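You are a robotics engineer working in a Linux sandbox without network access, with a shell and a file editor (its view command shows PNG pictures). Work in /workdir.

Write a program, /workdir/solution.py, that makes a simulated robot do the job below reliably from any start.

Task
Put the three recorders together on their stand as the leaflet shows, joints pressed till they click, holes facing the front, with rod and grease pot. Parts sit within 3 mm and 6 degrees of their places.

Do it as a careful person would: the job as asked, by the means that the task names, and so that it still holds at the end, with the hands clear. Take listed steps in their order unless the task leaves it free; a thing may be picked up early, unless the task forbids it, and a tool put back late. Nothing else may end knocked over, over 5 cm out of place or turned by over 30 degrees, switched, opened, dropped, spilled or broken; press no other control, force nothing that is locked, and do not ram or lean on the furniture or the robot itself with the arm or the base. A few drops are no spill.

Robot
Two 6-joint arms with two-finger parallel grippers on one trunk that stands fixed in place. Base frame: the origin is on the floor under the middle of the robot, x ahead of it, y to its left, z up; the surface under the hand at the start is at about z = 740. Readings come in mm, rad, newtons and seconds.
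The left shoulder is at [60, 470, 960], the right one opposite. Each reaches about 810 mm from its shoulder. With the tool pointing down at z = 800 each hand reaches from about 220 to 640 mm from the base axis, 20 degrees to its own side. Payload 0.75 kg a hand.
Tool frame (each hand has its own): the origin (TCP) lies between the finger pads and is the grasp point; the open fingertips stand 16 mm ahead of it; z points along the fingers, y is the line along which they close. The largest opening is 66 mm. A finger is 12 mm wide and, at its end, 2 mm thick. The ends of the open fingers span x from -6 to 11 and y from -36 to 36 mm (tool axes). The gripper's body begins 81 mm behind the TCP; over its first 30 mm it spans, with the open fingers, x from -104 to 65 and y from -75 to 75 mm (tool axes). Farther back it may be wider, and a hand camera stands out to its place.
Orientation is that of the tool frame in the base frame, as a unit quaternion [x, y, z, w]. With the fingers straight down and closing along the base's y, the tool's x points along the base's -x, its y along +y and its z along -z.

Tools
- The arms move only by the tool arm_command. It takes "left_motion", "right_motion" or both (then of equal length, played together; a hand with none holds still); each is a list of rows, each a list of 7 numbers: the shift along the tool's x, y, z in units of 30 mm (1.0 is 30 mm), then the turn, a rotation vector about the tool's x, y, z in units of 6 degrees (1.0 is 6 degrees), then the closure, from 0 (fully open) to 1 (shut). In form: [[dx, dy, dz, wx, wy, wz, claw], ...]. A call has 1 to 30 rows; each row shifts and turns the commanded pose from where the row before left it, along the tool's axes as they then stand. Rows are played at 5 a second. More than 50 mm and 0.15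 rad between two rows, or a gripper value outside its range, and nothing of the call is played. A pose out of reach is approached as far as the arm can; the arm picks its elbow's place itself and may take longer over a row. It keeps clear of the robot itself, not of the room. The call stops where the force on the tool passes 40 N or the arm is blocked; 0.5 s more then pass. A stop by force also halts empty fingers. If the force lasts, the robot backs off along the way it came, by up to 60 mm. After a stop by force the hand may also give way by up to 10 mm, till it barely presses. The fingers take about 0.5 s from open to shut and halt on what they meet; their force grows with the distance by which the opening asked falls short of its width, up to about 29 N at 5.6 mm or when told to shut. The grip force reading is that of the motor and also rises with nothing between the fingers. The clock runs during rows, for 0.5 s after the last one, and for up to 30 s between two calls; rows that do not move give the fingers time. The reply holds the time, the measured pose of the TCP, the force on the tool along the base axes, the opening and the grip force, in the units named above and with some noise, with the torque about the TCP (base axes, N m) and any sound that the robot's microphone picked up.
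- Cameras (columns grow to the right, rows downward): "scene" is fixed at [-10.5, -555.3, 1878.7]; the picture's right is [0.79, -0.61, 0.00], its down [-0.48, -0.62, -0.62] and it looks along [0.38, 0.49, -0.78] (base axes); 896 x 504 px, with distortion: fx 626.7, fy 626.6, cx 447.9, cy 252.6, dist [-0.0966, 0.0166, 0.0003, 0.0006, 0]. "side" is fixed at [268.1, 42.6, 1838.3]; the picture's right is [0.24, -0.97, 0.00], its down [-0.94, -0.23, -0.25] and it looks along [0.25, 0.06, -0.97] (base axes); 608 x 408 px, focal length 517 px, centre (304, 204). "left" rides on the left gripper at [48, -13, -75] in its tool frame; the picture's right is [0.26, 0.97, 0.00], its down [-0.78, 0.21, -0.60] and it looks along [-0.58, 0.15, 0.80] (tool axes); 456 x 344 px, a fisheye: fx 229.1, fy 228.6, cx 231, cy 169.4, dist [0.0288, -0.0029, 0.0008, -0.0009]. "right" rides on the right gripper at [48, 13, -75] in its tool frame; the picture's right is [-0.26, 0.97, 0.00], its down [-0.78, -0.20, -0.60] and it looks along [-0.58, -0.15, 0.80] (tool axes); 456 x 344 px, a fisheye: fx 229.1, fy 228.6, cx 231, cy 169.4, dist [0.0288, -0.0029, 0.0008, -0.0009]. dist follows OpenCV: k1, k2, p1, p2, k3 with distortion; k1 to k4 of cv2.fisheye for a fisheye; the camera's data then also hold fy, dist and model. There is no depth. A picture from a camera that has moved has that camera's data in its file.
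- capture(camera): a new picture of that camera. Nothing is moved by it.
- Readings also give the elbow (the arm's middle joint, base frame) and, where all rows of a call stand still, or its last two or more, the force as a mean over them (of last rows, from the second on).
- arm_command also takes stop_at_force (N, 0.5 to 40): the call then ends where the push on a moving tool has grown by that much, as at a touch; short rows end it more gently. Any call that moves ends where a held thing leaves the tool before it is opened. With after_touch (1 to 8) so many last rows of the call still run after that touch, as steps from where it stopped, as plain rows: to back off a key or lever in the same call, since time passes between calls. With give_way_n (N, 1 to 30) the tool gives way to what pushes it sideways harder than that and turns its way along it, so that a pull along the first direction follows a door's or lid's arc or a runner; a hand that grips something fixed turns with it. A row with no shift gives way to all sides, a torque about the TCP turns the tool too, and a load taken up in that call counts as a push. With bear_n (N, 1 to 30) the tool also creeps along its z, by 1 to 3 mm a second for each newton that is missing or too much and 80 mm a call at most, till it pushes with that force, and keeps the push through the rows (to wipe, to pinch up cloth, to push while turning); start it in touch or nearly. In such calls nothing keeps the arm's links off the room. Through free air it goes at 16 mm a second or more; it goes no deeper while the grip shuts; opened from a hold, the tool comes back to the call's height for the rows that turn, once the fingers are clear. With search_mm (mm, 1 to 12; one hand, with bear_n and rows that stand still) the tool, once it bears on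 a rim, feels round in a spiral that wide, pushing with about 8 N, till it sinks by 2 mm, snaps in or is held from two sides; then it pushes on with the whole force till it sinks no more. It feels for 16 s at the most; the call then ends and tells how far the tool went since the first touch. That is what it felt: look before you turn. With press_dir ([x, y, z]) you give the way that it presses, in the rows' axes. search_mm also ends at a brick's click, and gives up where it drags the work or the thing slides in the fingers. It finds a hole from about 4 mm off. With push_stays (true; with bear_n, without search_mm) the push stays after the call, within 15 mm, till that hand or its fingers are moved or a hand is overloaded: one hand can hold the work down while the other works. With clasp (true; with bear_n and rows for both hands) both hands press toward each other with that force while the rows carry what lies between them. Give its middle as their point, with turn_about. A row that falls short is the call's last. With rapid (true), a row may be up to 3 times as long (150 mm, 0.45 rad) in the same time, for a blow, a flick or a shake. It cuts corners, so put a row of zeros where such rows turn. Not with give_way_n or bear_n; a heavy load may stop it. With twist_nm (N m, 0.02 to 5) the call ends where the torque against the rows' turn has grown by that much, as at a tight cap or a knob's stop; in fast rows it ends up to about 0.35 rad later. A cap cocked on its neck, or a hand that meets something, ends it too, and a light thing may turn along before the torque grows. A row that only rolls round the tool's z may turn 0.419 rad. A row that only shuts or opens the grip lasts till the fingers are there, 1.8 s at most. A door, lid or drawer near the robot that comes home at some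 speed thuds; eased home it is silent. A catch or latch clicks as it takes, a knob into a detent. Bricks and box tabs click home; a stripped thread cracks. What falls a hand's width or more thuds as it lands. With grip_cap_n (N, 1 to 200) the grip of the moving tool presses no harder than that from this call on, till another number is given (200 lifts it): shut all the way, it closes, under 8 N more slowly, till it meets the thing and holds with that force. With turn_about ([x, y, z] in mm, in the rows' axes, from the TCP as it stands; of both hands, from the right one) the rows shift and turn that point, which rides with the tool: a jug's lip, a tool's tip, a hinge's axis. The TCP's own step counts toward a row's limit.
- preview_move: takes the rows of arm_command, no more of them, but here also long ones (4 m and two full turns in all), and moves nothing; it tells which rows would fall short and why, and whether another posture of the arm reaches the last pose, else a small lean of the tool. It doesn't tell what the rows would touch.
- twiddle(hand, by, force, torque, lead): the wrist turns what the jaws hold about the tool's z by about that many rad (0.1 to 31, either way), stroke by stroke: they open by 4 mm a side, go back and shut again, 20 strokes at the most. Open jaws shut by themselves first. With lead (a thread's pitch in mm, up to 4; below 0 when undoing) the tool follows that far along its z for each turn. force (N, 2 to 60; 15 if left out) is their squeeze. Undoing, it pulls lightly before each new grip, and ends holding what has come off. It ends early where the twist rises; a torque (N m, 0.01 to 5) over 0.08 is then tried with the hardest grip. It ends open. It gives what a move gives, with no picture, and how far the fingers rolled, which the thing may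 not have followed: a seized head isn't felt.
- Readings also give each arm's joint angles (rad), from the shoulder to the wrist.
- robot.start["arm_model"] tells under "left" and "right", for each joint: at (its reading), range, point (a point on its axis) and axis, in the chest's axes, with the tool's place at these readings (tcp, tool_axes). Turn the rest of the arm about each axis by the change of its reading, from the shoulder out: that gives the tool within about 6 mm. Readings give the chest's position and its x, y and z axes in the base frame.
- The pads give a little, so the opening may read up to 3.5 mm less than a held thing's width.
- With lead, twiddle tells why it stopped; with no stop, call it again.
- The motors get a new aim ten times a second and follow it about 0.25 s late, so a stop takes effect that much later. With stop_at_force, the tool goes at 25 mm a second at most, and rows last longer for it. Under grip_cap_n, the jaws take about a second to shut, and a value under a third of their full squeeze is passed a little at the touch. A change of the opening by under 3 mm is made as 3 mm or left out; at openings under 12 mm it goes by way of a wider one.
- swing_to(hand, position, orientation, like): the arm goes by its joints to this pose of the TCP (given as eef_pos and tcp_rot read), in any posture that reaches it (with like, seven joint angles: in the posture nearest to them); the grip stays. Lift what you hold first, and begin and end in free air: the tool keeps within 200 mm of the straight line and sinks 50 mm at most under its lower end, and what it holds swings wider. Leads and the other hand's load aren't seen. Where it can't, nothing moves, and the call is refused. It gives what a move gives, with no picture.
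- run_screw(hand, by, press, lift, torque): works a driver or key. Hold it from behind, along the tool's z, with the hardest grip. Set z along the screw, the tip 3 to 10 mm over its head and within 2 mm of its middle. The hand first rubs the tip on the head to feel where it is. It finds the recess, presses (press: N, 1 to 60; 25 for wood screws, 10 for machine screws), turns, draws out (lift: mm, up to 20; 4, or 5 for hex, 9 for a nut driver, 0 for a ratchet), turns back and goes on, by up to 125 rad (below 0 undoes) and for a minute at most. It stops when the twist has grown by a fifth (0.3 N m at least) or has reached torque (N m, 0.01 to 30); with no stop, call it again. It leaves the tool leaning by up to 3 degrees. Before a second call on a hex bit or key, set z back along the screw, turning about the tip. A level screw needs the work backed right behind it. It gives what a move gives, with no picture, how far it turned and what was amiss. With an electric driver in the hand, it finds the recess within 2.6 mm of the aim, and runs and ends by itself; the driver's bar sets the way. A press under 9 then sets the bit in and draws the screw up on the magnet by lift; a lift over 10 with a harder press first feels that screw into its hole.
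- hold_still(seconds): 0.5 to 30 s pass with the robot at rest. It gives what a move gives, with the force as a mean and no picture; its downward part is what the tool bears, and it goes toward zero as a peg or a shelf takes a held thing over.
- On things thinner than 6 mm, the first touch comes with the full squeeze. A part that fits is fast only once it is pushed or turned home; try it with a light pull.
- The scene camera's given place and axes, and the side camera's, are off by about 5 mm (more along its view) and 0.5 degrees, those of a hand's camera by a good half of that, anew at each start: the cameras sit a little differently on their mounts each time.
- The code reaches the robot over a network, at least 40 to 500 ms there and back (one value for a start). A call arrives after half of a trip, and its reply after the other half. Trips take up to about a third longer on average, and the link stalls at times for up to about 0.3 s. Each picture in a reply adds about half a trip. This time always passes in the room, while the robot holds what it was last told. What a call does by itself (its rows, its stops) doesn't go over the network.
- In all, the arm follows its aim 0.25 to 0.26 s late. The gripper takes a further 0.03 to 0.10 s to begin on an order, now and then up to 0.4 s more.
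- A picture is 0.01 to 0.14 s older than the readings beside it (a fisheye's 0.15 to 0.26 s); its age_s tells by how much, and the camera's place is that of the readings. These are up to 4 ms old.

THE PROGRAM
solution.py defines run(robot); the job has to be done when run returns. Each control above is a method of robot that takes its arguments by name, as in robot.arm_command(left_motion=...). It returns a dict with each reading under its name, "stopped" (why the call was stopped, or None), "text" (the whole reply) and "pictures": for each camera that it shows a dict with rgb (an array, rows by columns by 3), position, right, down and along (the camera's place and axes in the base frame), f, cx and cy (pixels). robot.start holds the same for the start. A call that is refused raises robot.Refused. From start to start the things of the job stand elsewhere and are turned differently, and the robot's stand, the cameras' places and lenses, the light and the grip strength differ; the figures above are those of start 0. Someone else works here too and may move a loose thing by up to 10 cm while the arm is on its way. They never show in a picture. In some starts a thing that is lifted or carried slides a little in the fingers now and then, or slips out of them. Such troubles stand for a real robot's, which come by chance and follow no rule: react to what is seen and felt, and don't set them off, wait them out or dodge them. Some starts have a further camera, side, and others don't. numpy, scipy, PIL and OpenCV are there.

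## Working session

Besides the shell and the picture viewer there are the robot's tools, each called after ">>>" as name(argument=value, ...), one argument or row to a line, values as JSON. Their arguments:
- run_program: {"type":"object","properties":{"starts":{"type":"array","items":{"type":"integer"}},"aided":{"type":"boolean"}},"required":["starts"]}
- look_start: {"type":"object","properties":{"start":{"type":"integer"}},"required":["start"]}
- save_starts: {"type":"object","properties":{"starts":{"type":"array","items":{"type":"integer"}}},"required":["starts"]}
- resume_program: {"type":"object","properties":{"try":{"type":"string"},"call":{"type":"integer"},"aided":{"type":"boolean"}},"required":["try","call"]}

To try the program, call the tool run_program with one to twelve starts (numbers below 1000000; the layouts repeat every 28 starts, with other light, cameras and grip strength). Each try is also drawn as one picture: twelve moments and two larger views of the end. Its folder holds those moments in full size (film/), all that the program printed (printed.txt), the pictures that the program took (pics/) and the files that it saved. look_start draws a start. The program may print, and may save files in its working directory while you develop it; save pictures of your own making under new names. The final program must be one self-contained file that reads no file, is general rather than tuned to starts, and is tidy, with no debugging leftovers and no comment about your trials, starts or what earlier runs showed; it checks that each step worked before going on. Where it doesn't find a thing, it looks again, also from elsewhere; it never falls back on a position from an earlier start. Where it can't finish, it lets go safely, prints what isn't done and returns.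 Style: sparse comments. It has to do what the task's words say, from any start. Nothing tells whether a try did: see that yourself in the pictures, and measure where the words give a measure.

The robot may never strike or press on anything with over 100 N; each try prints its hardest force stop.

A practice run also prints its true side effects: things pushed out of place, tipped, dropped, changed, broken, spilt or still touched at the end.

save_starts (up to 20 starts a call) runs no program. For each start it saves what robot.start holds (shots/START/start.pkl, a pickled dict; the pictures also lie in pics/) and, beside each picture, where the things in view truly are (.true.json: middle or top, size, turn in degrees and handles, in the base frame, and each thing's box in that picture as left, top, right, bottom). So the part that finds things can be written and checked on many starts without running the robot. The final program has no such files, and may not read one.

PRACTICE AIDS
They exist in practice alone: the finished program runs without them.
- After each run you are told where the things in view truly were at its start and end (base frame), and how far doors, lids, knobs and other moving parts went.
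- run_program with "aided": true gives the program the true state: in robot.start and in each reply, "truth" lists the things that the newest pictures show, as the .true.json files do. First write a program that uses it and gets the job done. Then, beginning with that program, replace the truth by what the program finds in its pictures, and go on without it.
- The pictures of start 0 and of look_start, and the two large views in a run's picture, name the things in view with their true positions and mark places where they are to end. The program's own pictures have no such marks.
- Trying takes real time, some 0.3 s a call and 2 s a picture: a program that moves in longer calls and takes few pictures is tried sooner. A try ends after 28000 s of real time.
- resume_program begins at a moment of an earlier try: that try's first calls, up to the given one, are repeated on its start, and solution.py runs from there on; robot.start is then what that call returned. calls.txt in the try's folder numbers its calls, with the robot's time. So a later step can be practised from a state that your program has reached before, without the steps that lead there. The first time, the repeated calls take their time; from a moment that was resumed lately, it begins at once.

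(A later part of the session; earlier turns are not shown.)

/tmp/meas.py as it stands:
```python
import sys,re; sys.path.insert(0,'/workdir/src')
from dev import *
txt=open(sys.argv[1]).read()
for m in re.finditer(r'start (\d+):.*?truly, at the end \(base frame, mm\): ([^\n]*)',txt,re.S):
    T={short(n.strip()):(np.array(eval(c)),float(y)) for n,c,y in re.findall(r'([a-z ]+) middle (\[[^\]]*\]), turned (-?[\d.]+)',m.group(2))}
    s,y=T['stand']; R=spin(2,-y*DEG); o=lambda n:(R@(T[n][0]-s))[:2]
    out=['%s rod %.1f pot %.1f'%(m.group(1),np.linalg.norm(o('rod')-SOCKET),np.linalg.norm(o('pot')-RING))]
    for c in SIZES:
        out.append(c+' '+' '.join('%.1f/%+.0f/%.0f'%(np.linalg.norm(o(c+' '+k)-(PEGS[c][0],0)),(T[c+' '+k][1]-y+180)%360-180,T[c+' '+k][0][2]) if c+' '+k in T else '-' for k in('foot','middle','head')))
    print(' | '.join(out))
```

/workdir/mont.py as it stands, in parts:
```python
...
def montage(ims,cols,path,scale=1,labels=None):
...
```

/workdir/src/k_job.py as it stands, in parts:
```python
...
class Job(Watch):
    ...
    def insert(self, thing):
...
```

>>> run_program(
  starts=[180,181,182,183,184,185,187,188,189,190],
)

```text
start 180: the program ran to its end; ended at 1311 s after 749 calls; force stops 0; side effects: none; picture: runs/053_start180/film.png
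truly, at the start (base frame, mm): recorder stand middle [558.0, 179.0, 783.0], turned -33.0 degrees; brown foot joint middle [429.0, -303.0, 792.0], turned -83.0 degrees; cream foot joint middle [352.0, 540.0, 776.0], turned -103.0 degrees; black foot joint middle [508.0, -310.0, 767.0], turned -76.0 degrees; cleaning rod middle [585.0, -161.0, 772.0], turned -93.0 degrees; cork grease pot middle [647.0, 431.0, 750.0], turned -20.0 degrees; brown middle joint middle [591.0, -52.0, 772.0], turned -93.0 degrees; brown head joint middle [499.0, 485.0, 772.0], turned -85.0 degrees; cream middle joint middle [588.0, -107.0, 772.0], turned -93.0 degrees; cream head joint middle [511.0, 351.0, 772.0], turned -85.0 degrees; black middle joint middle [594.0, 3.0, 772.0], turned -93.0 degrees; black head joint middle [505.0, 415.0, 772.0], turned -85.0 degrees; short felted rest middle [505.0, 418.0, 755.0], turned -85.0 degrees
truly, at the end (base frame, mm): recorder stand middle [558.0, 179.0, 783.0], turned -33.0 degrees; brown foot joint middle [484.0, 226.0, 816.0], turned -32.0 degrees; cream foot joint middle [544.0, 188.0, 800.0], turned -33.0 degrees; black foot joint middle [597.0, 154.0, 791.0], turned -31.0 degrees; cleaning rod middle [660.0, 146.0, 877.0], turned 116.0 degrees; cork grease pot middle [628.0, 105.0, 774.0], turned -35.0 degrees; brown middle joint middle [484.0, 226.0, 966.0], turned -33.0 degrees; brown head joint middle [484.0, 226.0, 1148.0], turned -30.0 degrees; cream middle joint middle [544.0, 188.0, 904.0], turned -32.0 degrees; cream head joint middle [544.0, 188.0, 1029.0], turned -34.0 degrees; black middle joint middle [597.0, 154.0, 869.0], turned -31.0 degrees; black head joint middle [597.0, 154.0, 964.0], turned -33.0 degrees
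All three recorders, the pot and the rod are in place (the rod's middle 2.2 mm off).

start 181: the program ran to its end; ended at 2957 s after 1840 calls; force stops 0; side effects: none; picture: runs/053_start181/film.png
truly, at the start (base frame, mm): recorder stand middle [439.0, 87.0, 783.0], turned 163.0 degrees; brown foot joint middle [465.0, -367.0, 792.0], turned -96.0 degrees; cream foot joint middle [405.0, 424.0, 776.0], turned -113.0 degrees; black foot joint middle [528.0, -401.0, 767.0], turned -118.0 degrees; cleaning rod middle [547.0, -275.0, 772.0], turned -74.0 degrees; cork grease pot middle [477.0, 364.0, 750.0], turned -107.0 degrees; brown middle joint middle [517.0, -170.0, 772.0], turned -74.0 degrees; brown head joint middle [616.0, 375.0, 772.0], turned -71.0 degrees; cream middle joint middle [531.0, -223.0, 772.0], turned -74.0 degrees; cream head joint middle [661.0, 247.0, 772.0], turned -71.0 degrees; black middle joint middle [501.0, -117.0, 772.0], turned -74.0 degrees; black head joint middle [640.0, 309.0, 772.0], turned -71.0 degrees; short felted rest middle [639.0, 311.0, 755.0], turned -71.0 degrees; long felted rest middle [526.0, -192.0, 756.0], turned -74.0 degrees
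truly, at the end (base frame, mm): recorder stand middle [439.0, 84.0, 783.0], turned 161.0 degrees; brown foot joint middle [522.0, 55.0, 816.0], turned 167.0 degrees; cream foot joint middle [454.0, 78.0, 800.0], turned 155.0 degrees; black foot joint middle [395.0, 99.0, 791.0], turned -171.0 degrees; cleaning rod middle [331.0, 90.0, 876.0], turned -15.0 degrees; cork grease pot middle [354.0, 138.0, 774.0], turned -156.0 degrees; brown middle joint middle [520.0, 54.0, 967.0], turned 168.0 degrees; brown head joint middle [617.0, 374.0, 772.0], turned -70.0 degrees; cream middle joint middle [454.0, 79.0, 904.0], turned 156.0 degrees; cream head joint middle [662.0, 247.0, 772.0], turned -70.0 degrees; black middle joint middle [235.0, 131.0, 749.0], turned -54.0 degrees; black head joint middle [348.0, 41.0, 786.0], turned -167.0 degrees
the brown foot did not go in
the black middle is not where it was
the black middle is not where it was
the black middle is not where it was
the fingers missed the black middle
the fingers missed the black middle
the fingers missed the black middle
the fingers missed the black middle
the fingers missed the black middle
the fingers missed the black middle
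the fingers missed the black middle
the fingers missed the black middle
swing_to was refused: it found no way there; nothing moved
the fingers missed the black middle
the fingers missed the black middle
the fingers missed the black middle
the fingers missed the black middle
the fingers missed the black middle
the fingers missed the black middle
the fingers missed the black middle
the fingers missed the black middle
the fingers missed the black middle
the fingers missed the black middle
the fingers missed the black middle
the fingers missed the black head
the black head is not where it was
the fingers missed the black head
the fingers missed the black head
the fingers missed the black head
the fingers missed the black head
the fingers missed the black head
the fingers missed the black head
the fingers missed the black head
the fingers missed the black head
Stopped: gave up on the black head
Pressed firmly, but no click heard: black middle
Not in place: black head, cream head, brown head
Holes not facing the front: black foot, cream foot, black middle

start 182: the program ran to its end; ended at 1550 s after 855 calls; force stops 0; side effects: none; picture: runs/053_start182/film.png
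truly, at the start (base frame, mm): recorder stand middle [488.0, 78.0, 783.0], turned 20.0 degrees; brown foot joint middle [517.0, -361.0, 792.0], turned -26.0 degrees; cream foot joint middle [645.0, 406.0, 776.0], turned -111.0 degrees; black foot joint middle [618.0, -340.0, 767.0], turned -56.0 degrees; cleaning rod middle [622.0, -260.0, 772.0], turned -90.0 degrees; cork grease pot middle [481.0, 543.0, 750.0], turned -72.0 degrees; brown middle joint middle [621.0, -150.0, 772.0], turned -90.0 degrees; brown head joint middle [470.0, 384.0, 772.0], turned -66.0 degrees; cream middle joint middle [621.0, -205.0, 772.0], turned -90.0 degrees; cream head joint middle [526.0, 262.0, 772.0], turned -66.0 degrees; black middle joint middle [620.0, -95.0, 772.0], turned -90.0 degrees; black head joint middle [499.0, 321.0, 772.0], turned -66.0 degrees; short felted rest middle [498.0, 323.0, 755.0], turned -66.0 degrees
truly, at the end (base frame, mm): recorder stand middle [488.0, 78.0, 783.0], turned 20.0 degrees; brown foot joint middle [405.0, 48.0, 816.0], turned 20.0 degrees; cream foot joint middle [472.0, 73.0, 800.0], turned 19.0 degrees; black foot joint middle [531.0, 94.0, 791.0], turned 19.0 degrees; cleaning rod middle [576.0, 140.0, 877.0], turned 97.0 degrees; cork grease pot middle [588.0, 89.0, 774.0], turned 158.0 degrees; brown middle joint middle [405.0, 48.0, 966.0], turned 17.0 degrees; brown head joint middle [406.0, 49.0, 1148.0], turned 22.0 degrees; cream middle joint middle [472.0, 73.0, 904.0], turned 18.0 degrees; cream head joint middle [473.0, 73.0, 1029.0], turned 19.0 degrees; black middle joint middle [531.0, 94.0, 869.0], turned 19.0 degrees; black head joint middle [531.0, 94.0, 964.0], turned 19.0 degrees
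All three recorders, the pot and the rod are in place (the rod's middle 1.7 mm off).

start 183: the program ran to its end; ended at 1627 s after 907 calls; force stops 0; side effects: none; picture: runs/053_start183/film.png
truly, at the start (base frame, mm): recorder stand middle [491.0, 145.0, 783.0], turned -92.0 degrees; brown foot joint middle [320.0, -233.0, 792.0], turned -94.0 degrees; cream foot joint middle [367.0, 601.0, 776.0], turned 171.0 degrees; black foot joint middle [391.0, -263.0, 767.0], turned -121.0 degrees; cleaning rod middle [545.0, -198.0, 772.0], turned -92.0 degrees; cork grease pot middle [650.0, 517.0, 750.0], turned -73.0 degrees; brown middle joint middle [549.0, -89.0, 772.0], turned -92.0 degrees; brown head joint middle [437.0, 483.0, 772.0], turned -78.0 degrees; cream middle joint middle [546.0, -144.0, 772.0], turned -92.0 degrees; cream head joint middle [464.0, 351.0, 772.0], turned -78.0 degrees; black middle joint middle [551.0, -34.0, 772.0], turned -92.0 degrees; black head joint middle [451.0, 415.0, 772.0], turned -78.0 degrees; short felted rest middle [450.0, 417.0, 755.0], turned -78.0 degrees; long felted rest middle [551.0, -113.0, 756.0], turned -92.0 degrees
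truly, at the end (base frame, mm): recorder stand middle [491.0, 145.0, 783.0], turned -92.0 degrees; brown foot joint middle [494.0, 234.0, 816.0], turned -91.0 degrees; cream foot joint middle [491.0, 161.0, 800.0], turned -92.0 degrees; black foot joint middle [489.0, 100.0, 791.0], turned -93.0 degrees; cleaning rod middle [516.0, 44.0, 877.0], turned -46.0 degrees; cork grease pot middle [464.0, 49.0, 774.0], turned -35.0 degrees; brown middle joint middle [494.0, 234.0, 966.0], turned -92.0 degrees; brown head joint middle [494.0, 234.0, 1148.0], turned -93.0 degrees; cream middle joint middle [491.0, 161.0, 904.0], turned -91.0 degrees; cream head joint middle [491.0, 161.0, 1029.0], turned -91.0 degrees; black middle joint middle [489.0, 100.0, 869.0], turned -94.0 degrees; black head joint middle [490.0, 99.0, 964.0], turned -94.0 degrees
the stand is not where it was
All three recorders, the pot and the rod are in place (the rod's middle 1.8 mm off).

start 184: the program ran to its end; ended at 1392 s after 709 calls; force stops 0; side effects: none; picture: runs/053_start184/film.png
truly, at the start (base frame, mm): recorder stand middle [403.0, 65.0, 783.0], turned 143.0 degrees; brown foot joint middle [445.0, -414.0, 792.0], turned -94.0 degrees; cream foot joint middle [410.0, 417.0, 776.0], turned 122.0 degrees; black foot joint middle [626.0, -371.0, 767.0], turned 108.0 degrees; cleaning rod middle [523.0, -278.0, 772.0], turned -84.0 degrees; cork grease pot middle [470.0, 453.0, 750.0], turned -59.0 degrees; brown middle joint middle [513.0, -169.0, 772.0], turned -85.0 degrees; brown head joint middle [555.0, 375.0, 772.0], turned -90.0 degrees; cream middle joint middle [517.0, -223.0, 772.0], turned -85.0 degrees; cream head joint middle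 [555.0, 240.0, 772.0], turned -90.0 degrees; black middle joint middle [507.0, -114.0, 772.0], turned -85.0 degrees; black head joint middle [555.0, 305.0, 772.0], turned -90.0 degrees; long felted rest middle [517.0, -192.0, 756.0], turned -85.0 degrees
truly, at the end (base frame, mm): recorder stand middle [403.0, 65.0, 783.0], turned 143.0 degrees; brown foot joint middle [474.0, 13.0, 816.0], turned 144.0 degrees; cream foot joint middle [416.0, 56.0, 800.0], turned 143.0 degrees; black foot joint middle [366.0, 93.0, 791.0], turned 144.0 degrees; cleaning rod middle [303.0, 104.0, 877.0], turned -10.0 degrees; cork grease pot middle [339.0, 143.0, 774.0], turned -120.0 degrees; brown middle joint middle [473.0, 12.0, 966.0], turned 144.0 degrees; brown head joint middle [473.0, 12.0, 1148.0], turned 144.0 degrees; cream middle joint middle [416.0, 56.0, 904.0], turned 143.0 degrees; cream head joint middle [415.0, 55.0, 1029.0], turned 144.0 degrees; black middle joint middle [366.0, 93.0, 869.0], turned 144.0 degrees; black head joint middle [366.0, 92.0, 964.0], turned 147.0 degrees
the fingers missed the black head
All three recorders, the pot and the rod are in place (the rod's middle 1.6 mm off).

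start 185: the program ran to its end; ended at 1863 s after 909 calls; force stops 0; side effects: none; picture: runs/053_start185/film.png
truly, at the start (base frame, mm): recorder stand middle [486.0, 33.0, 783.0], turned 30.0 degrees; brown foot joint middle [419.0, -462.0, 792.0], turned 57.0 degrees; cream foot joint middle [366.0, 393.0, 776.0], turned -121.0 degrees; black foot joint middle [560.0, -408.0, 767.0], turned 109.0 degrees; cleaning rod middle [591.0, -343.0, 772.0], turned -95.0 degrees; cork grease pot middle [444.0, 443.0, 750.0], turned 70.0 degrees; brown middle joint middle [601.0, -234.0, 772.0], turned -95.0 degrees; brown head joint middle [511.0, 337.0, 772.0], turned -85.0 degrees; cream middle joint middle [595.0, -289.0, 772.0], turned -95.0 degrees; cream head joint middle [522.0, 203.0, 772.0], turned -85.0 degrees; black middle joint middle [605.0, -179.0, 772.0], turned -95.0 degrees; black head joint middle [517.0, 268.0, 772.0], turned -85.0 degrees; long felted rest middle [601.0, -258.0, 756.0], turned -95.0 degrees; short felted rest middle [517.0, 270.0, 755.0], turned -85.0 degrees
truly, at the end (base frame, mm): recorder stand middle [486.0, 33.0, 783.0], turned 30.0 degrees; brown foot joint middle [409.0, -10.0, 816.0], turned 31.0 degrees; cream foot joint middle [471.0, 25.0, 800.0], turned 29.0 degrees; black foot joint middle [525.0, 56.0, 791.0], turned 30.0 degrees; cleaning rod middle [559.0, 107.0, 877.0], turned 1.0 degrees; cork grease pot middle [583.0, 61.0, 774.0], turned 89.0 degrees; brown middle joint middle [409.0, -10.0, 967.0], turned 30.0 degrees; brown head joint middle [409.0, -10.0, 1148.0], turned 27.0 degrees; cream middle joint middle [471.0, 25.0, 904.0], turned 28.0 degrees; cream head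 joint middle [471.0, 25.0, 1029.0], turned 29.0 degrees; black middle joint middle [525.0, 56.0, 869.0], turned 31.0 degrees; black head joint middle [526.0, 56.0, 964.0], turned 29.0 degrees
All three recorders, the pot and the rod are in place (the rod's middle 2.4 mm off).

start 187: the program ran to its end; ended at 1823 s after 841 calls; force stops 0; side effects: none; picture: runs/053_start187/film.png
truly, at the start (base frame, mm): recorder stand middle [516.0, 171.0, 783.0], turned -150.0 degrees; brown foot joint middle [391.0, -278.0, 792.0], turned 93.0 degrees; cream foot joint middle [567.0, 571.0, 776.0], turned 97.0 degrees; black foot joint middle [453.0, -251.0, 767.0], turned -113.0 degrees; cleaning rod middle [499.0, -175.0, 772.0], turned -89.0 degrees; cork grease pot middle [429.0, 535.0, 750.0], turned -102.0 degrees; brown middle joint middle [497.0, -65.0, 772.0], turned -89.0 degrees; brown head joint middle [568.0, 493.0, 772.0], turned -82.0 degrees; cream middle joint middle [498.0, -120.0, 772.0], turned -89.0 degrees; cream head joint middle [588.0, 360.0, 772.0], turned -82.0 degrees; black middle joint middle [495.0, -10.0, 772.0], turned -89.0 degrees; black head joint middle [578.0, 424.0, 772.0], turned -82.0 degrees; long felted rest middle [500.0, -89.0, 756.0], turned -89.0 degrees; short felted rest middle [578.0, 427.0, 755.0], turned -82.0 degrees; recorder leaflet middle [782.0, 131.0, 873.0], turned -87.0 degrees
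truly, at the end (base frame, mm): recorder stand middle [516.0, 171.0, 783.0], turned -150.0 degrees; brown foot joint middle [592.0, 216.0, 816.0], turned -150.0 degrees; cream foot joint middle [530.0, 179.0, 800.0], turned -152.0 degrees; black foot joint middle [476.0, 148.0, 791.0], turned -150.0 degrees; cleaning rod middle [440.0, 95.0, 877.0], turned -42.0 degrees; cork grease pot middle [419.0, 142.0, 774.0], turned -156.0 degrees; brown middle joint middle [592.0, 216.0, 966.0], turned -151.0 degrees; brown head joint middle [592.0, 215.0, 1148.0], turned -151.0 degrees; cream middle joint middle [530.0, 179.0, 904.0], turned -149.0 degrees; cream head joint middle [530.0, 179.0, 1029.0], turned -149.0 degrees; black middle joint middle [476.0, 148.0, 869.0], turned -150.0 degrees; black head joint middle [476.0, 148.0, 964.0], turned -151.0 degrees
All three recorders, the pot and the rod are in place (the rod's middle 1.7 mm off).

start 188: the program ran to its end; ended at 1153 s after 743 calls; force stops 0; side effects: none; picture: runs/053_start188/film.png
truly, at the start (base frame, mm): recorder stand middle [469.0, 146.0, 783.0], turned -72.0 degrees; brown foot joint middle [379.0, -274.0, 792.0], turned -57.0 degrees; cream foot joint middle [354.0, 456.0, 776.0], turned 126.0 degrees; black foot joint middle [495.0, -270.0, 767.0], turned -93.0 degrees; cleaning rod middle [505.0, -203.0, 772.0], turned -92.0 degrees; cork grease pot middle [481.0, 558.0, 750.0], turned 29.0 degrees; brown middle joint middle [509.0, -94.0, 772.0], turned -92.0 degrees; brown head joint middle [545.0, 481.0, 772.0], turned -88.0 degrees; cream middle joint middle [507.0, -149.0, 772.0], turned -92.0 degrees; cream head joint middle [550.0, 346.0,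 772.0], turned -88.0 degrees; black middle joint middle [511.0, -39.0, 772.0], turned -92.0 degrees; black head joint middle [548.0, 411.0, 772.0], turned -88.0 degrees; long felted rest middle [511.0, -117.0, 756.0], turned -92.0 degrees; short felted rest middle [548.0, 414.0, 755.0], turned -88.0 degrees
truly, at the end (base frame, mm): recorder stand middle [469.0, 146.0, 783.0], turned -72.0 degrees; brown foot joint middle [442.0, 230.0, 816.0], turned -70.0 degrees; cream foot joint middle [464.0, 162.0, 800.0], turned -70.0 degrees; black foot joint middle [484.0, 103.0, 791.0], turned -70.0 degrees; cleaning rod middle [526.0, 60.0, 877.0], turned -32.0 degrees; cork grease pot middle [478.0, 45.0, 774.0], turned 128.0 degrees; brown middle joint middle [442.0, 230.0, 967.0], turned -69.0 degrees; brown head joint middle [442.0, 229.0, 1148.0], turned -70.0 degrees; cream middle joint middle [464.0, 162.0, 904.0], turned -70.0 degrees; cream head joint middle [464.0, 161.0, 1029.0], turned -70.0 degrees; black middle joint middle [484.0, 103.0, 869.0], turned -70.0 degrees; black head joint middle [484.0, 103.0, 964.0], turned -70.0 degrees
All three recorders, the pot and the rod are in place (the rod's middle 2.1 mm off).

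start 189: the program ran to its end; ended at 1643 s after 844 calls; force stops 0; side effects: none; picture: runs/053_start189/film.png
truly, at the start (base frame, mm): recorder stand middle [501.0, 156.0, 783.0], turned 30.0 degrees; brown foot joint middle [361.0, -323.0, 792.0], turned 110.0 degrees; cream foot joint middle [426.0, 578.0, 776.0], turned -106.0 degrees; black foot joint middle [598.0, -223.0, 767.0], turned -55.0 degrees; cleaning rod middle [426.0, -211.0, 772.0], turned -96.0 degrees; cork grease pot middle [505.0, 529.0, 750.0], turned -80.0 degrees; brown middle joint middle [438.0, -102.0, 772.0], turned -96.0 degrees; brown head joint middle [439.0, 458.0, 772.0], turned -94.0 degrees; cream middle joint middle [432.0, -157.0, 772.0], turned -96.0 degrees; cream head joint middle [429.0, 323.0, 772.0], turned -94.0 degrees; black middle joint middle [443.0, -48.0, 772.0], turned -96.0 degrees; black head joint middle [434.0, 388.0, 772.0], turned -94.0 degrees; long felted rest middle [438.0, -126.0, 756.0], turned -96.0 degrees; short felted rest middle [434.0, 390.0, 755.0], turned -94.0 degrees
truly, at the end (base frame, mm): recorder stand middle [501.0, 158.0, 783.0], turned 31.0 degrees; brown foot joint middle [425.0, 113.0, 816.0], turned 31.0 degrees; cream foot joint middle [487.0, 150.0, 800.0], turned 31.0 degrees; black foot joint middle [540.0, 181.0, 791.0], turned 31.0 degrees; cleaning rod middle [573.0, 236.0, 877.0], turned 40.0 degrees; cork grease pot middle [598.0, 187.0, 774.0], turned 112.0 degrees; brown middle joint middle [425.0, 113.0, 967.0], turned 31.0 degrees; brown head joint middle [426.0, 114.0, 1148.0], turned 31.0 degrees; cream middle joint middle [487.0, 150.0, 904.0], turned 32.0 degrees; cream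 head joint middle [487.0, 149.0, 1029.0], turned 32.0 degrees; black middle joint middle [540.0, 181.0, 869.0], turned 31.0 degrees; black head joint middle [540.0, 181.0, 964.0], turned 31.0 degrees; short felted rest middle [434.0, 390.0, 755.0], turned -94.0 degrees; long felted rest middle [438.0, -125.0, 756.0], turned -97.0 degrees
All three recorders, the pot and the rod are in place (the rod's middle 1.7 mm off).

start 190: the program ran to its end; ended at 1606 s after 917 calls; force stops 0; side effects: none; picture: runs/053_start190/film.png
truly, at the start (base frame, mm): recorder stand middle [515.0, 164.0, 783.0], turned -89.0 degrees; brown foot joint middle [551.0, -318.0, 792.0], turned -84.0 degrees; cream foot joint middle [419.0, 563.0, 776.0], turned -70.0 degrees; black foot joint middle [623.0, -329.0, 767.0], turned 101.0 degrees; cleaning rod middle [510.0, -203.0, 772.0], turned -93.0 degrees; cork grease pot middle [700.0, 507.0, 750.0], turned -99.0 degrees; brown middle joint middle [517.0, -94.0, 772.0], turned -93.0 degrees; brown head joint middle [548.0, 476.0, 772.0], turned -86.0 degrees; cream middle joint middle [513.0, -149.0, 772.0], turned -93.0 degrees; cream head joint middle [557.0, 341.0, 772.0], turned -86.0 degrees; black middle joint middle [519.0, -39.0, 772.0], turned -93.0 degrees; black head joint middle [553.0, 406.0, 772.0], turned -86.0 degrees; long felted rest middle [518.0, -117.0, 756.0], turned -93.0 degrees
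truly, at the end (base frame, mm): recorder stand middle [515.0, 164.0, 783.0], turned -89.0 degrees; brown foot joint middle [513.0, 252.0, 816.0], turned -88.0 degrees; cream foot joint middle [515.0, 180.0, 800.0], turned -87.0 degrees; black foot joint middle [517.0, 117.0, 791.0], turned -87.0 degrees; cleaning rod middle [547.0, 60.0, 877.0], turned -53.0 degrees; cork grease pot middle [494.0, 64.0, 774.0], turned -128.0 degrees; brown middle joint middle [513.0, 252.0, 966.0], turned -90.0 degrees; brown head joint middle [514.0, 251.0, 1148.0], turned -90.0 degrees; cream middle joint middle [515.0, 179.0, 904.0], turned -89.0 degrees; cream head joint middle [515.0, 179.0, 1029.0], turned -89.0 degrees; black middle joint middle [517.0, 117.0, 869.0], turned -89.0 degrees; black head joint middle [517.0, 117.0, 964.0], turned -88.0 degrees
All three recorders, the pot and the rod are in place (the rod's middle 2.4 mm off).
```

```bash
cd /workdir && md5sum solution.py && cat > /tmp/r53.txt <<'EOF'
start 180: truly, at the end (base frame, mm): recorder stand middle [558.0, 179.0, 783.0], turned -33.0 degrees; brown foot joint middle [484.0, 226.0, 816.0], turned -32.0 degrees; cream foot joint middle [544.0, 188.0, 800.0], turned -33.0 degrees; black foot joint middle [597.0, 154.0, 791.0], turned -31.0 degrees; cleaning rod middle [660.0, 146.0, 877.0], turned 116.0 degrees; cork grease pot middle [628.0, 105.0, 774.0], turned -35.0 degrees; brown middle joint middle [484.0, 226.0, 966.0], turned -33.0 degrees; brown head joint middle [484.0, 226.0, 1148.0], turned -30.0 degrees; cream middle joint middle [544.0, 188.0, 904.0], turned -32.0 degrees; cream head joint middle [544.0, 188.0, 1029.0], turned -34.0 degrees; black middle joint middle [597.0, 154.0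, 869.0], turned -31.0 degrees; black head joint middle [597.0, 154.0, 964.0], turned -33.0 degrees
start 182: truly, at the end (base frame, mm): recorder stand middle [488.0, 78.0, 783.0], turned 20.0 degrees; brown foot joint middle [405.0, 48.0, 816.0], turned 20.0 degrees; cream foot joint middle [472.0, 73.0, 800.0], turned 19.0 degrees; black foot joint middle [531.0, 94.0, 791.0], turned 19.0 degrees; cleaning rod middle [576.0, 140.0, 877.0], turned 97.0 degrees; cork grease pot middle [588.0, 89.0, 774.0], turned 158.0 degrees; brown middle joint middle [405.0, 48.0, 966.0], turned 17.0 degrees; brown head joint middle [406.0, 49.0, 1148.0], turned 22.0 degrees; cream middle joint middle [472.0, 73.0, 904.0], turned 18.0 degrees; cream head joint middle [473.0, 73.0, 1029.0], turned 19.0 degrees; black middle joint middle [531.0, 94.0, 869.0], turned 19.0 degrees; black head joint middle [531.0, 94.0, 964.0], turned 19.0 degrees
start 183: truly, at the end (base frame, mm): recorder stand middle [491.0, 145.0, 783.0], turned -92.0 degrees; brown foot joint middle [494.0, 234.0, 816.0], turned -91.0 degrees; cream foot joint middle [491.0, 161.0, 800.0], turned -92.0 degrees; black foot joint middle [489.0, 100.0, 791.0], turned -93.0 degrees; cleaning rod middle [516.0, 44.0, 877.0], turned -46.0 degrees; cork grease pot middle [464.0, 49.0, 774.0], turned -35.0 degrees; brown middle joint middle [494.0, 234.0, 966.0], turned -92.0 degrees; brown head joint middle [494.0, 234.0, 1148.0], turned -93.0 degrees; cream middle joint middle [491.0, 161.0, 904.0], turned -91.0 degrees; cream head joint middle [491.0, 161.0, 1029.0], turned -91.0 degrees; black middle joint middle [489.0, 100.0, 869.0], turned -94.0 degrees; black head joint middle [490.0, 99.0, 964.0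], turned -94.0 degrees
start 184: truly, at the end (base frame, mm): recorder stand middle [403.0, 65.0, 783.0], turned 143.0 degrees; brown foot joint middle [474.0, 13.0, 816.0], turned 144.0 degrees; cream foot joint middle [416.0, 56.0, 800.0], turned 143.0 degrees; black foot joint middle [366.0, 93.0, 791.0], turned 144.0 degrees; cleaning rod middle [303.0, 104.0, 877.0], turned -10.0 degrees; cork grease pot middle [339.0, 143.0, 774.0], turned -120.0 degrees; brown middle joint middle [473.0, 12.0, 966.0], turned 144.0 degrees; brown head joint middle [473.0, 12.0, 1148.0], turned 144.0 degrees; cream middle joint middle [416.0, 56.0, 904.0], turned 143.0 degrees; cream head joint middle [415.0, 55.0, 1029.0], turned 144.0 degrees; black middle joint middle [366.0, 93.0, 869.0], turned 144.0 degrees; black head joint middle [366.0, 92.0, 964.0], turned 147.0 degrees
start 185: truly, at the end (base frame, mm): recorder stand middle [486.0, 33.0, 783.0], turned 30.0 degrees; brown foot joint middle [409.0, -10.0, 816.0], turned 31.0 degrees; cream foot joint middle [471.0, 25.0, 800.0], turned 29.0 degrees; black foot joint middle [525.0, 56.0, 791.0], turned 30.0 degrees; cleaning rod middle [559.0, 107.0, 877.0], turned 1.0 degrees; cork grease pot middle [583.0, 61.0, 774.0], turned 89.0 degrees; brown middle joint middle [409.0, -10.0, 967.0], turned 30.0 degrees; brown head joint middle [409.0, -10.0, 1148.0], turned 27.0 degrees; cream middle joint middle [471.0, 25.0, 904.0], turned 28.0 degrees; cream head joint middle [471.0, 25.0, 1029.0], turned 29.0 degrees; black middle joint middle [525.0, 56.0, 869.0], turned 31.0 degrees; black head joint middle [526.0, 56.0, 964.0], turned 29.0 degrees
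start 187: truly, at the end (base frame, mm): recorder stand middle [516.0, 171.0, 783.0], turned -150.0 degrees; brown foot joint middle [592.0, 216.0, 816.0], turned -150.0 degrees; cream foot joint middle [530.0, 179.0, 800.0], turned -152.0 degrees; black foot joint middle [476.0, 148.0, 791.0], turned -150.0 degrees; cleaning rod middle [440.0, 95.0, 877.0], turned -42.0 degrees; cork grease pot middle [419.0, 142.0, 774.0], turned -156.0 degrees; brown middle joint middle [592.0, 216.0, 966.0], turned -151.0 degrees; brown head joint middle [592.0, 215.0, 1148.0], turned -151.0 degrees; cream middle joint middle [530.0, 179.0, 904.0], turned -149.0 degrees; cream head joint middle [530.0, 179.0, 1029.0], turned -149.0 degrees; black middle joint middle [476.0, 148.0, 869.0], turned -150.0 degrees; black head joint middle [476.0, 148.0, 964.0], turned -151.0 degrees
start 188: truly, at the end (base frame, mm): recorder stand middle [469.0, 146.0, 783.0], turned -72.0 degrees; brown foot joint middle [442.0, 230.0, 816.0], turned -70.0 degrees; cream foot joint middle [464.0, 162.0, 800.0], turned -70.0 degrees; black foot joint middle [484.0, 103.0, 791.0], turned -70.0 degrees; cleaning rod middle [526.0, 60.0, 877.0], turned -32.0 degrees; cork grease pot middle [478.0, 45.0, 774.0], turned 128.0 degrees; brown middle joint middle [442.0, 230.0, 967.0], turned -69.0 degrees; brown head joint middle [442.0, 229.0, 1148.0], turned -70.0 degrees; cream middle joint middle [464.0, 162.0, 904.0], turned -70.0 degrees; cream head joint middle [464.0, 161.0, 1029.0], turned -70.0 degrees; black middle joint middle [484.0, 103.0, 869.0], turned -70.0 degrees; black head joint middle [484.0, 103.0, 964.0], turned -70.0 degrees
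start 189: truly, at the end (base frame, mm): recorder stand middle [501.0, 158.0, 783.0], turned 31.0 degrees; brown foot joint middle [425.0, 113.0, 816.0], turned 31.0 degrees; cream foot joint middle [487.0, 150.0, 800.0], turned 31.0 degrees; black foot joint middle [540.0, 181.0, 791.0], turned 31.0 degrees; cleaning rod middle [573.0, 236.0, 877.0], turned 40.0 degrees; cork grease pot middle [598.0, 187.0, 774.0], turned 112.0 degrees; brown middle joint middle [425.0, 113.0, 967.0], turned 31.0 degrees; brown head joint middle [426.0, 114.0, 1148.0], turned 31.0 degrees; cream middle joint middle [487.0, 150.0, 904.0], turned 32.0 degrees; cream head joint middle [487.0, 149.0, 1029.0], turned 32.0 degrees; black middle joint middle [540.0, 181.0, 869.0], turned 31.0 degrees; black head joint middle [540.0, 181.0, 964.0], turned 31.0 degrees
start 190: truly, at the end (base frame, mm): recorder stand middle [515.0, 164.0, 783.0], turned -89.0 degrees; brown foot joint middle [513.0, 252.0, 816.0], turned -88.0 degrees; cream foot joint middle [515.0, 180.0, 800.0], turned -87.0 degrees; black foot joint middle [517.0, 117.0, 791.0], turned -87.0 degrees; cleaning rod middle [547.0, 60.0, 877.0], turned -53.0 degrees; cork grease pot middle [494.0, 64.0, 774.0], turned -128.0 degrees; brown middle joint middle [513.0, 252.0, 966.0], turned -90.0 degrees; brown head joint middle [514.0, 251.0, 1148.0], turned -90.0 degrees; cream middle joint middle [515.0, 179.0, 904.0], turned -89.0 degrees; cream head joint middle [515.0, 179.0, 1029.0], turned -89.0 degrees; black middle joint middle [517.0, 117.0, 869.0], turned -89.0 degrees; black head joint middle [517.0, 117.0, 964.0], turned -88.0 degrees
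EOF
python3 /tmp/meas.py /tmp/r53.txt; ls runs/053_start181/pics | wc -l; ls runs/053_start181/pics | head -5; ls runs/053_start181/film
```

```text
76f8ec09574b775930ca994942fcd58f  solution.py
180 rod 1.1 pot 0.5 | black 0.3/+2/791 0.3/+2/869 0.3/+0/964 | cream 0.6/+0/800 0.6/+1/904 0.6/-1/1029 | brown 1.2/+1/816 1.2/+0/966 1.2/+3/1148
182 rod 1.4 pot 0.8 | black 0.5/-1/791 0.5/-1/869 0.5/-1/964 | cream 1.1/-1/800 1.1/-2/904 0.5/-1/1029 | brown 0.3/+0/816 0.3/-3/966 1.7/+2/1148
183 rod 2.5 pot 1.7 | black 1.3/-1/791 1.3/-2/869 0.7/-2/964 | cream 0.6/+0/800 0.6/+1/904 0.6/+1/1029 | brown 0.6/+1/816 0.6/+0/966 0.6/-1/1148
184 rod 1.2 pot 0.5 | black 0.1/+1/791 0.1/+1/869 0.9/+4/964 | cream 0.7/+0/800 0.7/+0/904 0.9/+1/1029 | brown 1.3/+1/816 0.7/+1/966 0.7/+1/1148
185 rod 2.4 pot 0.6 | black 1.1/+0/791 1.1/+1/869 0.2/-1/964 | cream 1.1/-1/800 1.1/-2/904 1.1/-1/1029 | brown 1.3/+1/816 1.3/+0/967 1.3/-3/1148
187 rod 1.4 pot 0.6 | black 0.2/+0/791 0.2/+0/869 0.2/-1/964 | cream 0.1/-2/800 0.1/+1/904 0.1/+1/1029 | brown 1.0/+0/816 1.0/-1/966 0.7/-1/1148
188 rod 3.1 pot 1.4 | black 1.2/+2/791 1.2/+2/869 1.2/+2/964 | cream 0.8/+2/800 0.8/+2/904 0.2/+2/1029 | brown 0.4/+2/816 0.4/+3/967 1.2/+2/1148
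189 rod 1.7 pot 1.2 | black 1.1/+0/791 1.1/+0/869 1.1/+0/964 | cream 0.4/+0/800 0.4/+1/904 0.8/+1/1029 | brown 0.6/+0/816 0.6/+0/967 1.8/+0/1148
190 rod 2.8 pot 1.7 | black 1.4/+2/791 1.4/+0/869 1.4/+1/964 | cream 0.3/+2/800 1.0/+0/904 1.0/+0/1029 | brown 0.7/+1/816 0.7/-1/966 1.6/-1/1148
1260
000_left.json
000_left.png
000_right.json
000_right.png
000_scene.json
00_0s.png
01_49s.png
02_135s.png
03_280s.png
04_443s.png
05_694s.png
06_965s.png
07_1199s.png
08_1473s.png
09_2020s.png
10_2486s.png
11_2957s.png
```

View /workdir/runs/053_start181/film.png

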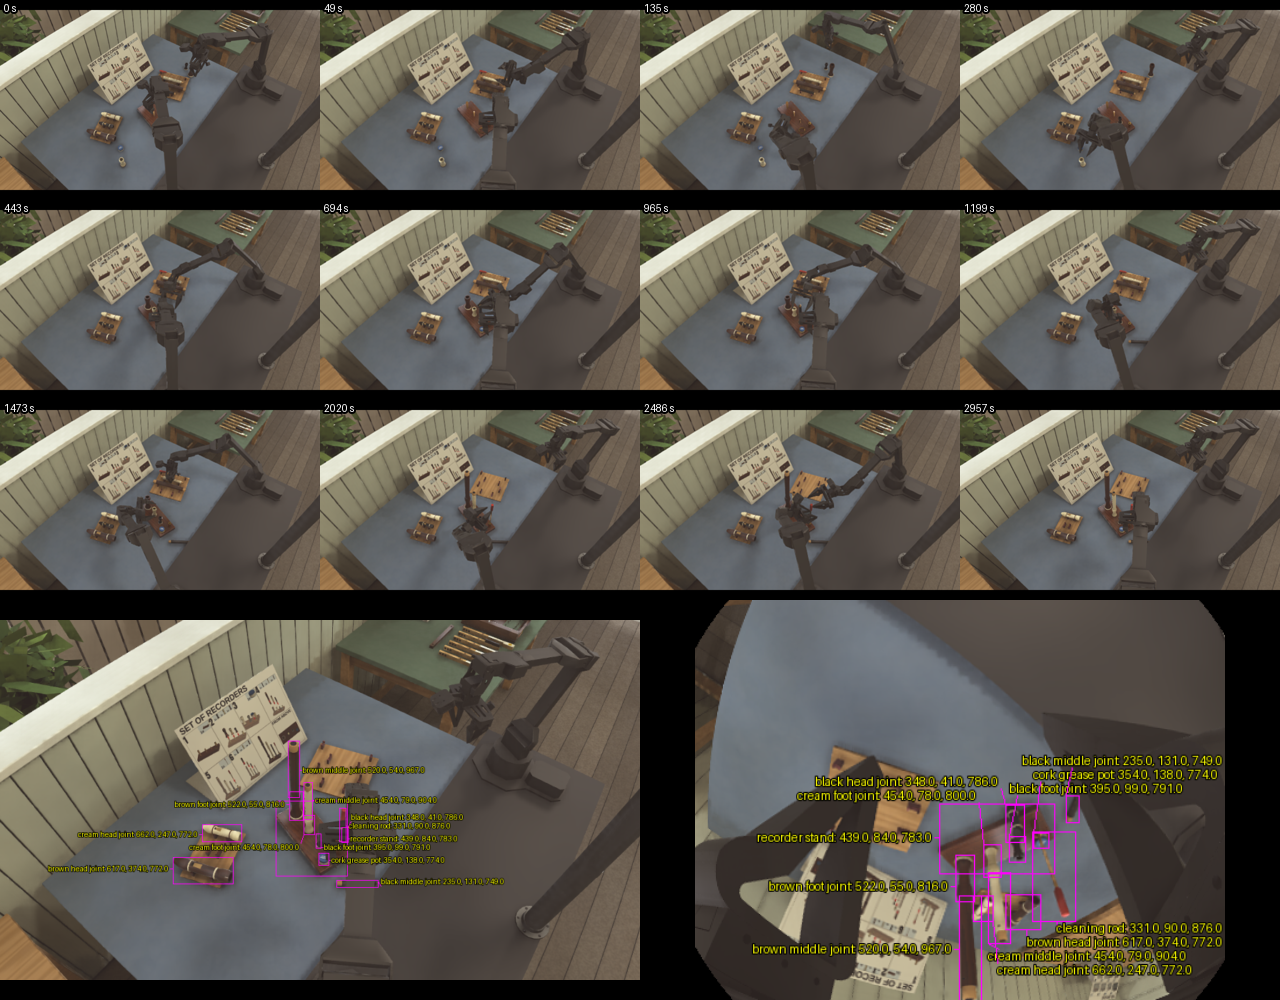

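```bash
cd /workdir && sed -n 272,312p src/k_job.py; cat mont.py
```

```text
    def observe(self, thing, base, point):
        """Have a free hand look at point from the side that tells most about how thing stands to base."""
        prior, views = self.world.doubt(thing, base, pose(p=point))[:2, :2], []
        points = point + np.array([(x, y, z) for x, y in ((6, 0), (-6, 0), (0, 6), (0, -6)) for z in (-30, -12, 10, 25, 50)])
        for arm in self.free_arms():
            cost, q, C = viewpoints(self.world, arm, point, (110, 330), (5, 45), 22, self.rng, 2000, above=(0, 22))
            if not len(q):
                continue
            sight = point - C[:, :3, 3]
            distance = np.linalg.norm(sight, axis=1)
            across = unit(np.cross(sight, EZ))[:, :2] / (0.15 + distance / 500)[:, None]
            left = np.trace(np.linalg.inv(np.linalg.inv(prior) + across[:, :, None] * across[:, None]), axis1=1, axis2=2)
            score = 6 * np.sqrt(left / np.trace(prior)) + 0.3 * cost + distance / 150 + 0.3 * np.abs(q - arm.q).max(1)
            views += [(score[k] - 5 * in_sight(self.world, arm, q[k], points, thing.radius + 12).mean(), arm, q[k]) for k in np.argsort(score)[:40]]
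        self.peek([(arm, q) for _, arm, q in sorted(views, key=lambda view: view[0])])

    def line_up(self, thing):
        """Bring thing just above its seat. Returns its place."""
        arm, expected = thing.parent, self.stand.pose
        _, around, above = self.approach(thing)

        def check():
            if self.stand.doubted or np.abs(gap_between(expected, self.stand.pose) / spread(8, 5)).max() > 1:
                raise Trouble("the stand is not where it was")

        self.go(arm, above)
        self.unsettle(thing, 1.5)
        self.world.loosen(self.seat(thing)[0], spread((0.3, 0.3, 0), 0))
        self.look(arm.name)
        check()
        if thing.kind in JOINED or thing.kind == "foot" and thing.belief is None and around[0, 0] == 1:
            self.gauge(thing, 1.4 * DEG)
            for enough in (1.7, 2.5, 2.5) if thing.kind in JOINED else ():
                if self.roll_doubt(thing) > enough * DEG:
                    self.show(thing)
                    if self.roll_doubt(thing) > 3 * DEG and not self.handicap:
                        self.handicap = UNREAD
                        self.blind.append(next(grasp for grasp in self.tried[::-1] if grasp[1] is arm))
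                        raise Trouble(f"the front of the {thing.name} can't be seen in this grasp")
                    self.go(arm, above)
import cv2,numpy as np
def montage(ims,cols,path,scale=1,labels=None):
    out=[]
    for i,im in enumerate(ims):
        im=cv2.resize(np.ascontiguousarray(im),None,fx=scale,fy=scale,interpolation=cv2.INTER_CUBIC if scale>=1 else cv2.INTER_AREA) if scale!=1 else im.copy()
        cv2.putText(im,str(labels[i] if labels is not None else i),(4,18),0,0.6,(255,255,0),2); out.append(im)
    H=max(i.shape[0] for i in out); W=max(i.shape[1] for i in out)
    out=[np.pad(i,((0,H-i.shape[0]),(0,W-i.shape[1]),(0,0))) for i in out]
    while len(out)%cols: out.append(out[0]*0)
    cv2.imwrite(path,np.vstack([np.hstack(out[i:i+cols]) for i in range(0,len(out),cols)])[...,::-1])
```

```bash
cd /workdir && python3 - <<'EOF'
import re,glob,json,cv2,numpy as np,sys
sys.path.insert(0,'.')
from mont import montage
calls=[l.split() for l in open('runs/053_start181/calls.txt') if l[0].isdigit()]
caps=[(int(c[0]),float(c[1])) for c in calls if c[3]=='capture']
pics=sorted(p for p in glob.glob('runs/053_start181/pics/*.png'))
print(len(caps),len(pics),pics[:6],pics[-2:])
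pics=sorted([p for p in pics if not p.split('/')[-1].startswith('000')],key=lambda p:int(p.split('/')[-1].split('_')[0]))
sel=[(c,p) for c,p in zip(caps,pics) if 880<c[1]<1210]
print([(c,p.split('/')[-1]) for c,p in sel][::4],len(sel))
out=[];last=-9
for c,p in sel:
    if c[0]-last>1: out.append((c,p))
    last=c[0]
print(len(out))
out=out[:48]
montage([cv2.imread(p)[...,::-1] for c,p in out],8,'v/m181.png',0.5,['%d %s %.0f'%(c[0],p.split('_')[-1][0],c[1]) for c,p in out])
EOF
```

```text
626 630 ['runs/053_start181/pics/000_left.png', 'runs/053_start181/pics/000_right.png', 'runs/053_start181/pics/000_scene.png', 'runs/053_start181/pics/000_side.png', 'runs/053_start181/pics/004_scene.png', 'runs/053_start181/pics/005_side.png'] ['runs/053_start181/pics/995_left.png', 'runs/053_start181/pics/998_right.png']
[((495, 884.4), '542_left.png'), ((499, 884.8), '546_left.png'), ((504, 890.4), '551_left.png'), ((509, 895.8), '556_left.png'), ((514, 902.1), '561_left.png'), ((521, 916.0), '569_left.png'), ((526, 921.5), '574_left.png'), ((540, 958.8), '588_right.png'), ((549, 979.0), '598_right.png'), ((561, 1003.2), '610_left.png'), ((583, 1044.4), '633_left.png'), ((588, 1048.0), '638_left.png'), ((594, 1060.2), '644_left.png'), ((600, 1071.8), '650_left.png'), ((605, 1076.3), '656_left.png'), ((612, 1092.3), '663_left.png'), ((621, 1108.3), '672_left.png'), ((633, 1127.7), '684_left.png'), ((638, 1132.1), '689_left.png'), ((643, 1136.8), '695_left.png'), ((649, 1148.5), '701_left.png'), ((660, 1167.4), '712_left.png'), ((676, 1188.8), '728_left.png'), ((681, 1193.6), '733_left.png'), ((686, 1199.2), '739_left.png')] 99
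34
```

View /workdir/v/m181.png

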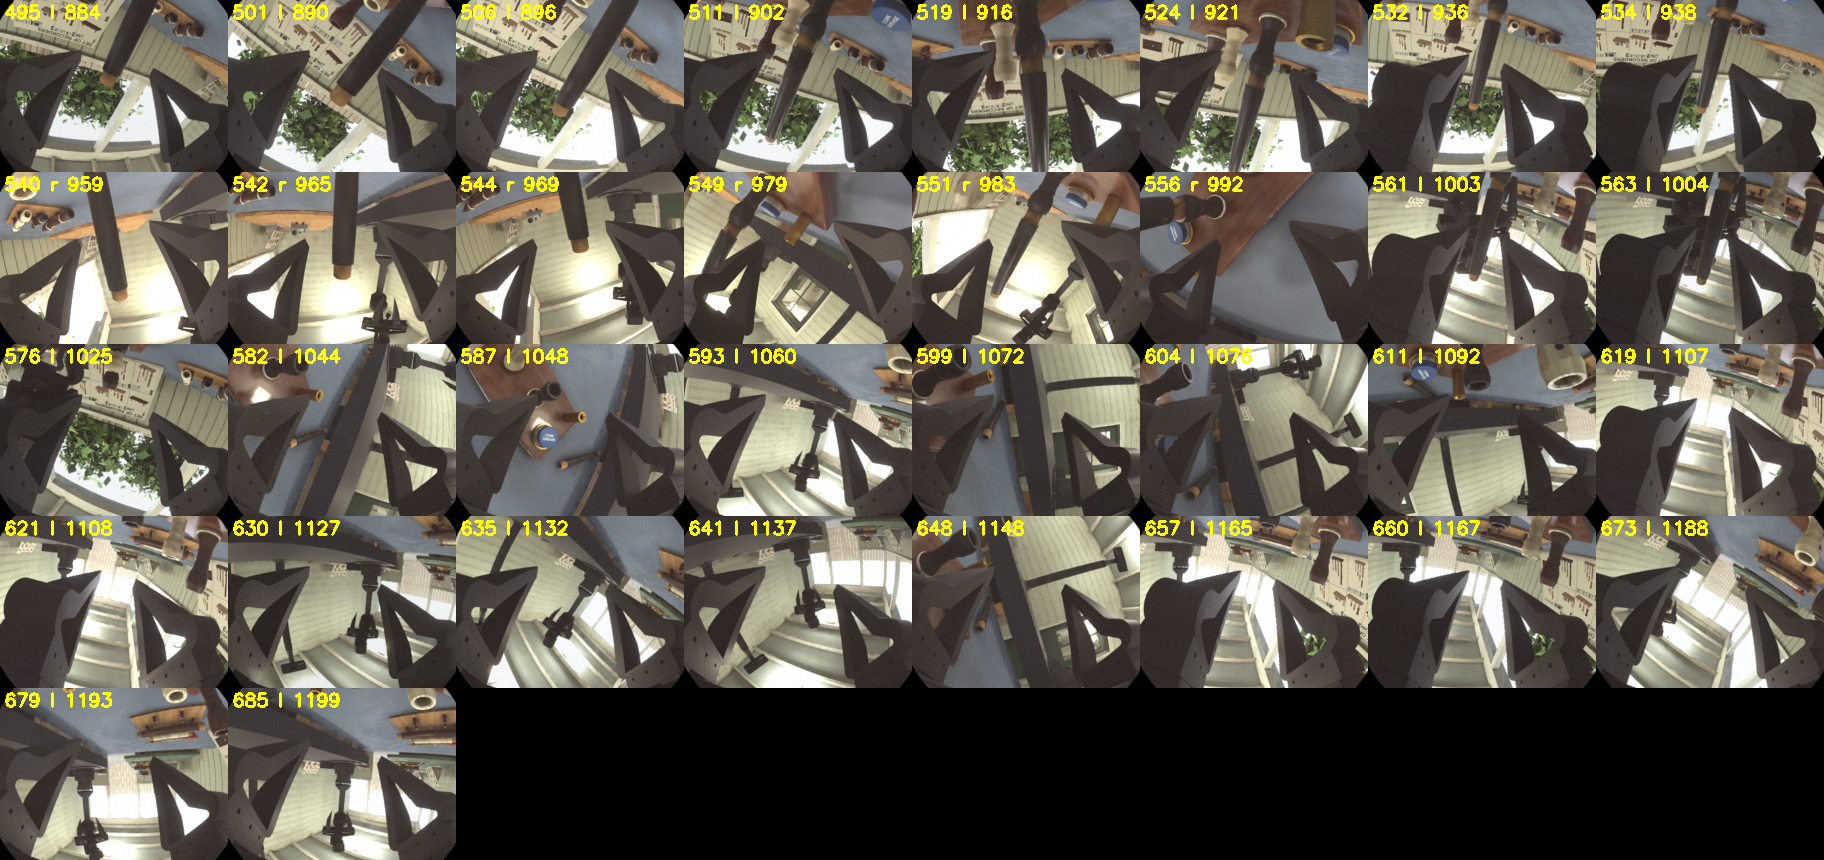

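```bash
cd /workdir && python3 - <<'EOF'
import re,glob,json,cv2,numpy as np,sys
sys.path.insert(0,'.')
from mont import montage
calls=[l.split() for l in open('runs/053_start181/calls.txt') if l[0].isdigit()]
caps=[(int(c[0]),float(c[1])) for c in calls if c[3]=='capture']
pics=sorted(p for p in glob.glob('runs/053_start181/pics/*.png'))
pics=sorted([p for p in pics if not p.split('/')[-1].startswith('000')],key=lambda p:int(p.split('/')[-1].split('_')[0]))
sel=[(c,p) for c,p in zip(caps,pics) if 690<c[1]<940]
out=[];last=-9
for c,p in sel:
    if c[0]-last>1: out.append((c,p))
    last=c[0]
print([c for c,p in out])
out=out[-20:]
montage([cv2.imread(p)[...,::-1] for c,p in out],5,'v/m181.png',0.85,['%d %s %.0f'%(c[0],p.split('_')[-1][0],c[1]) for c,p in out])
EOF
grep -l "no click heard" runs/*/printed.txt
```

```text
[(382, 711.3), (385, 715.1), (387, 716.2), (406, 741.9), (413, 760.4), (418, 763.5), (426, 775.2), (431, 778.6), (436, 782.9), (442, 788.8), (450, 802.6), (453, 809.1), (460, 817.7), (469, 833.5), (476, 852.9), (481, 860.1), (486, 866.3), (492, 876.9), (495, 884.4), (501, 890.1), (506, 895.5), (511, 901.8), (519, 915.8), (524, 921.3), (532, 936.1), (534, 937.9)]
runs/053_start181/printed.txt
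```

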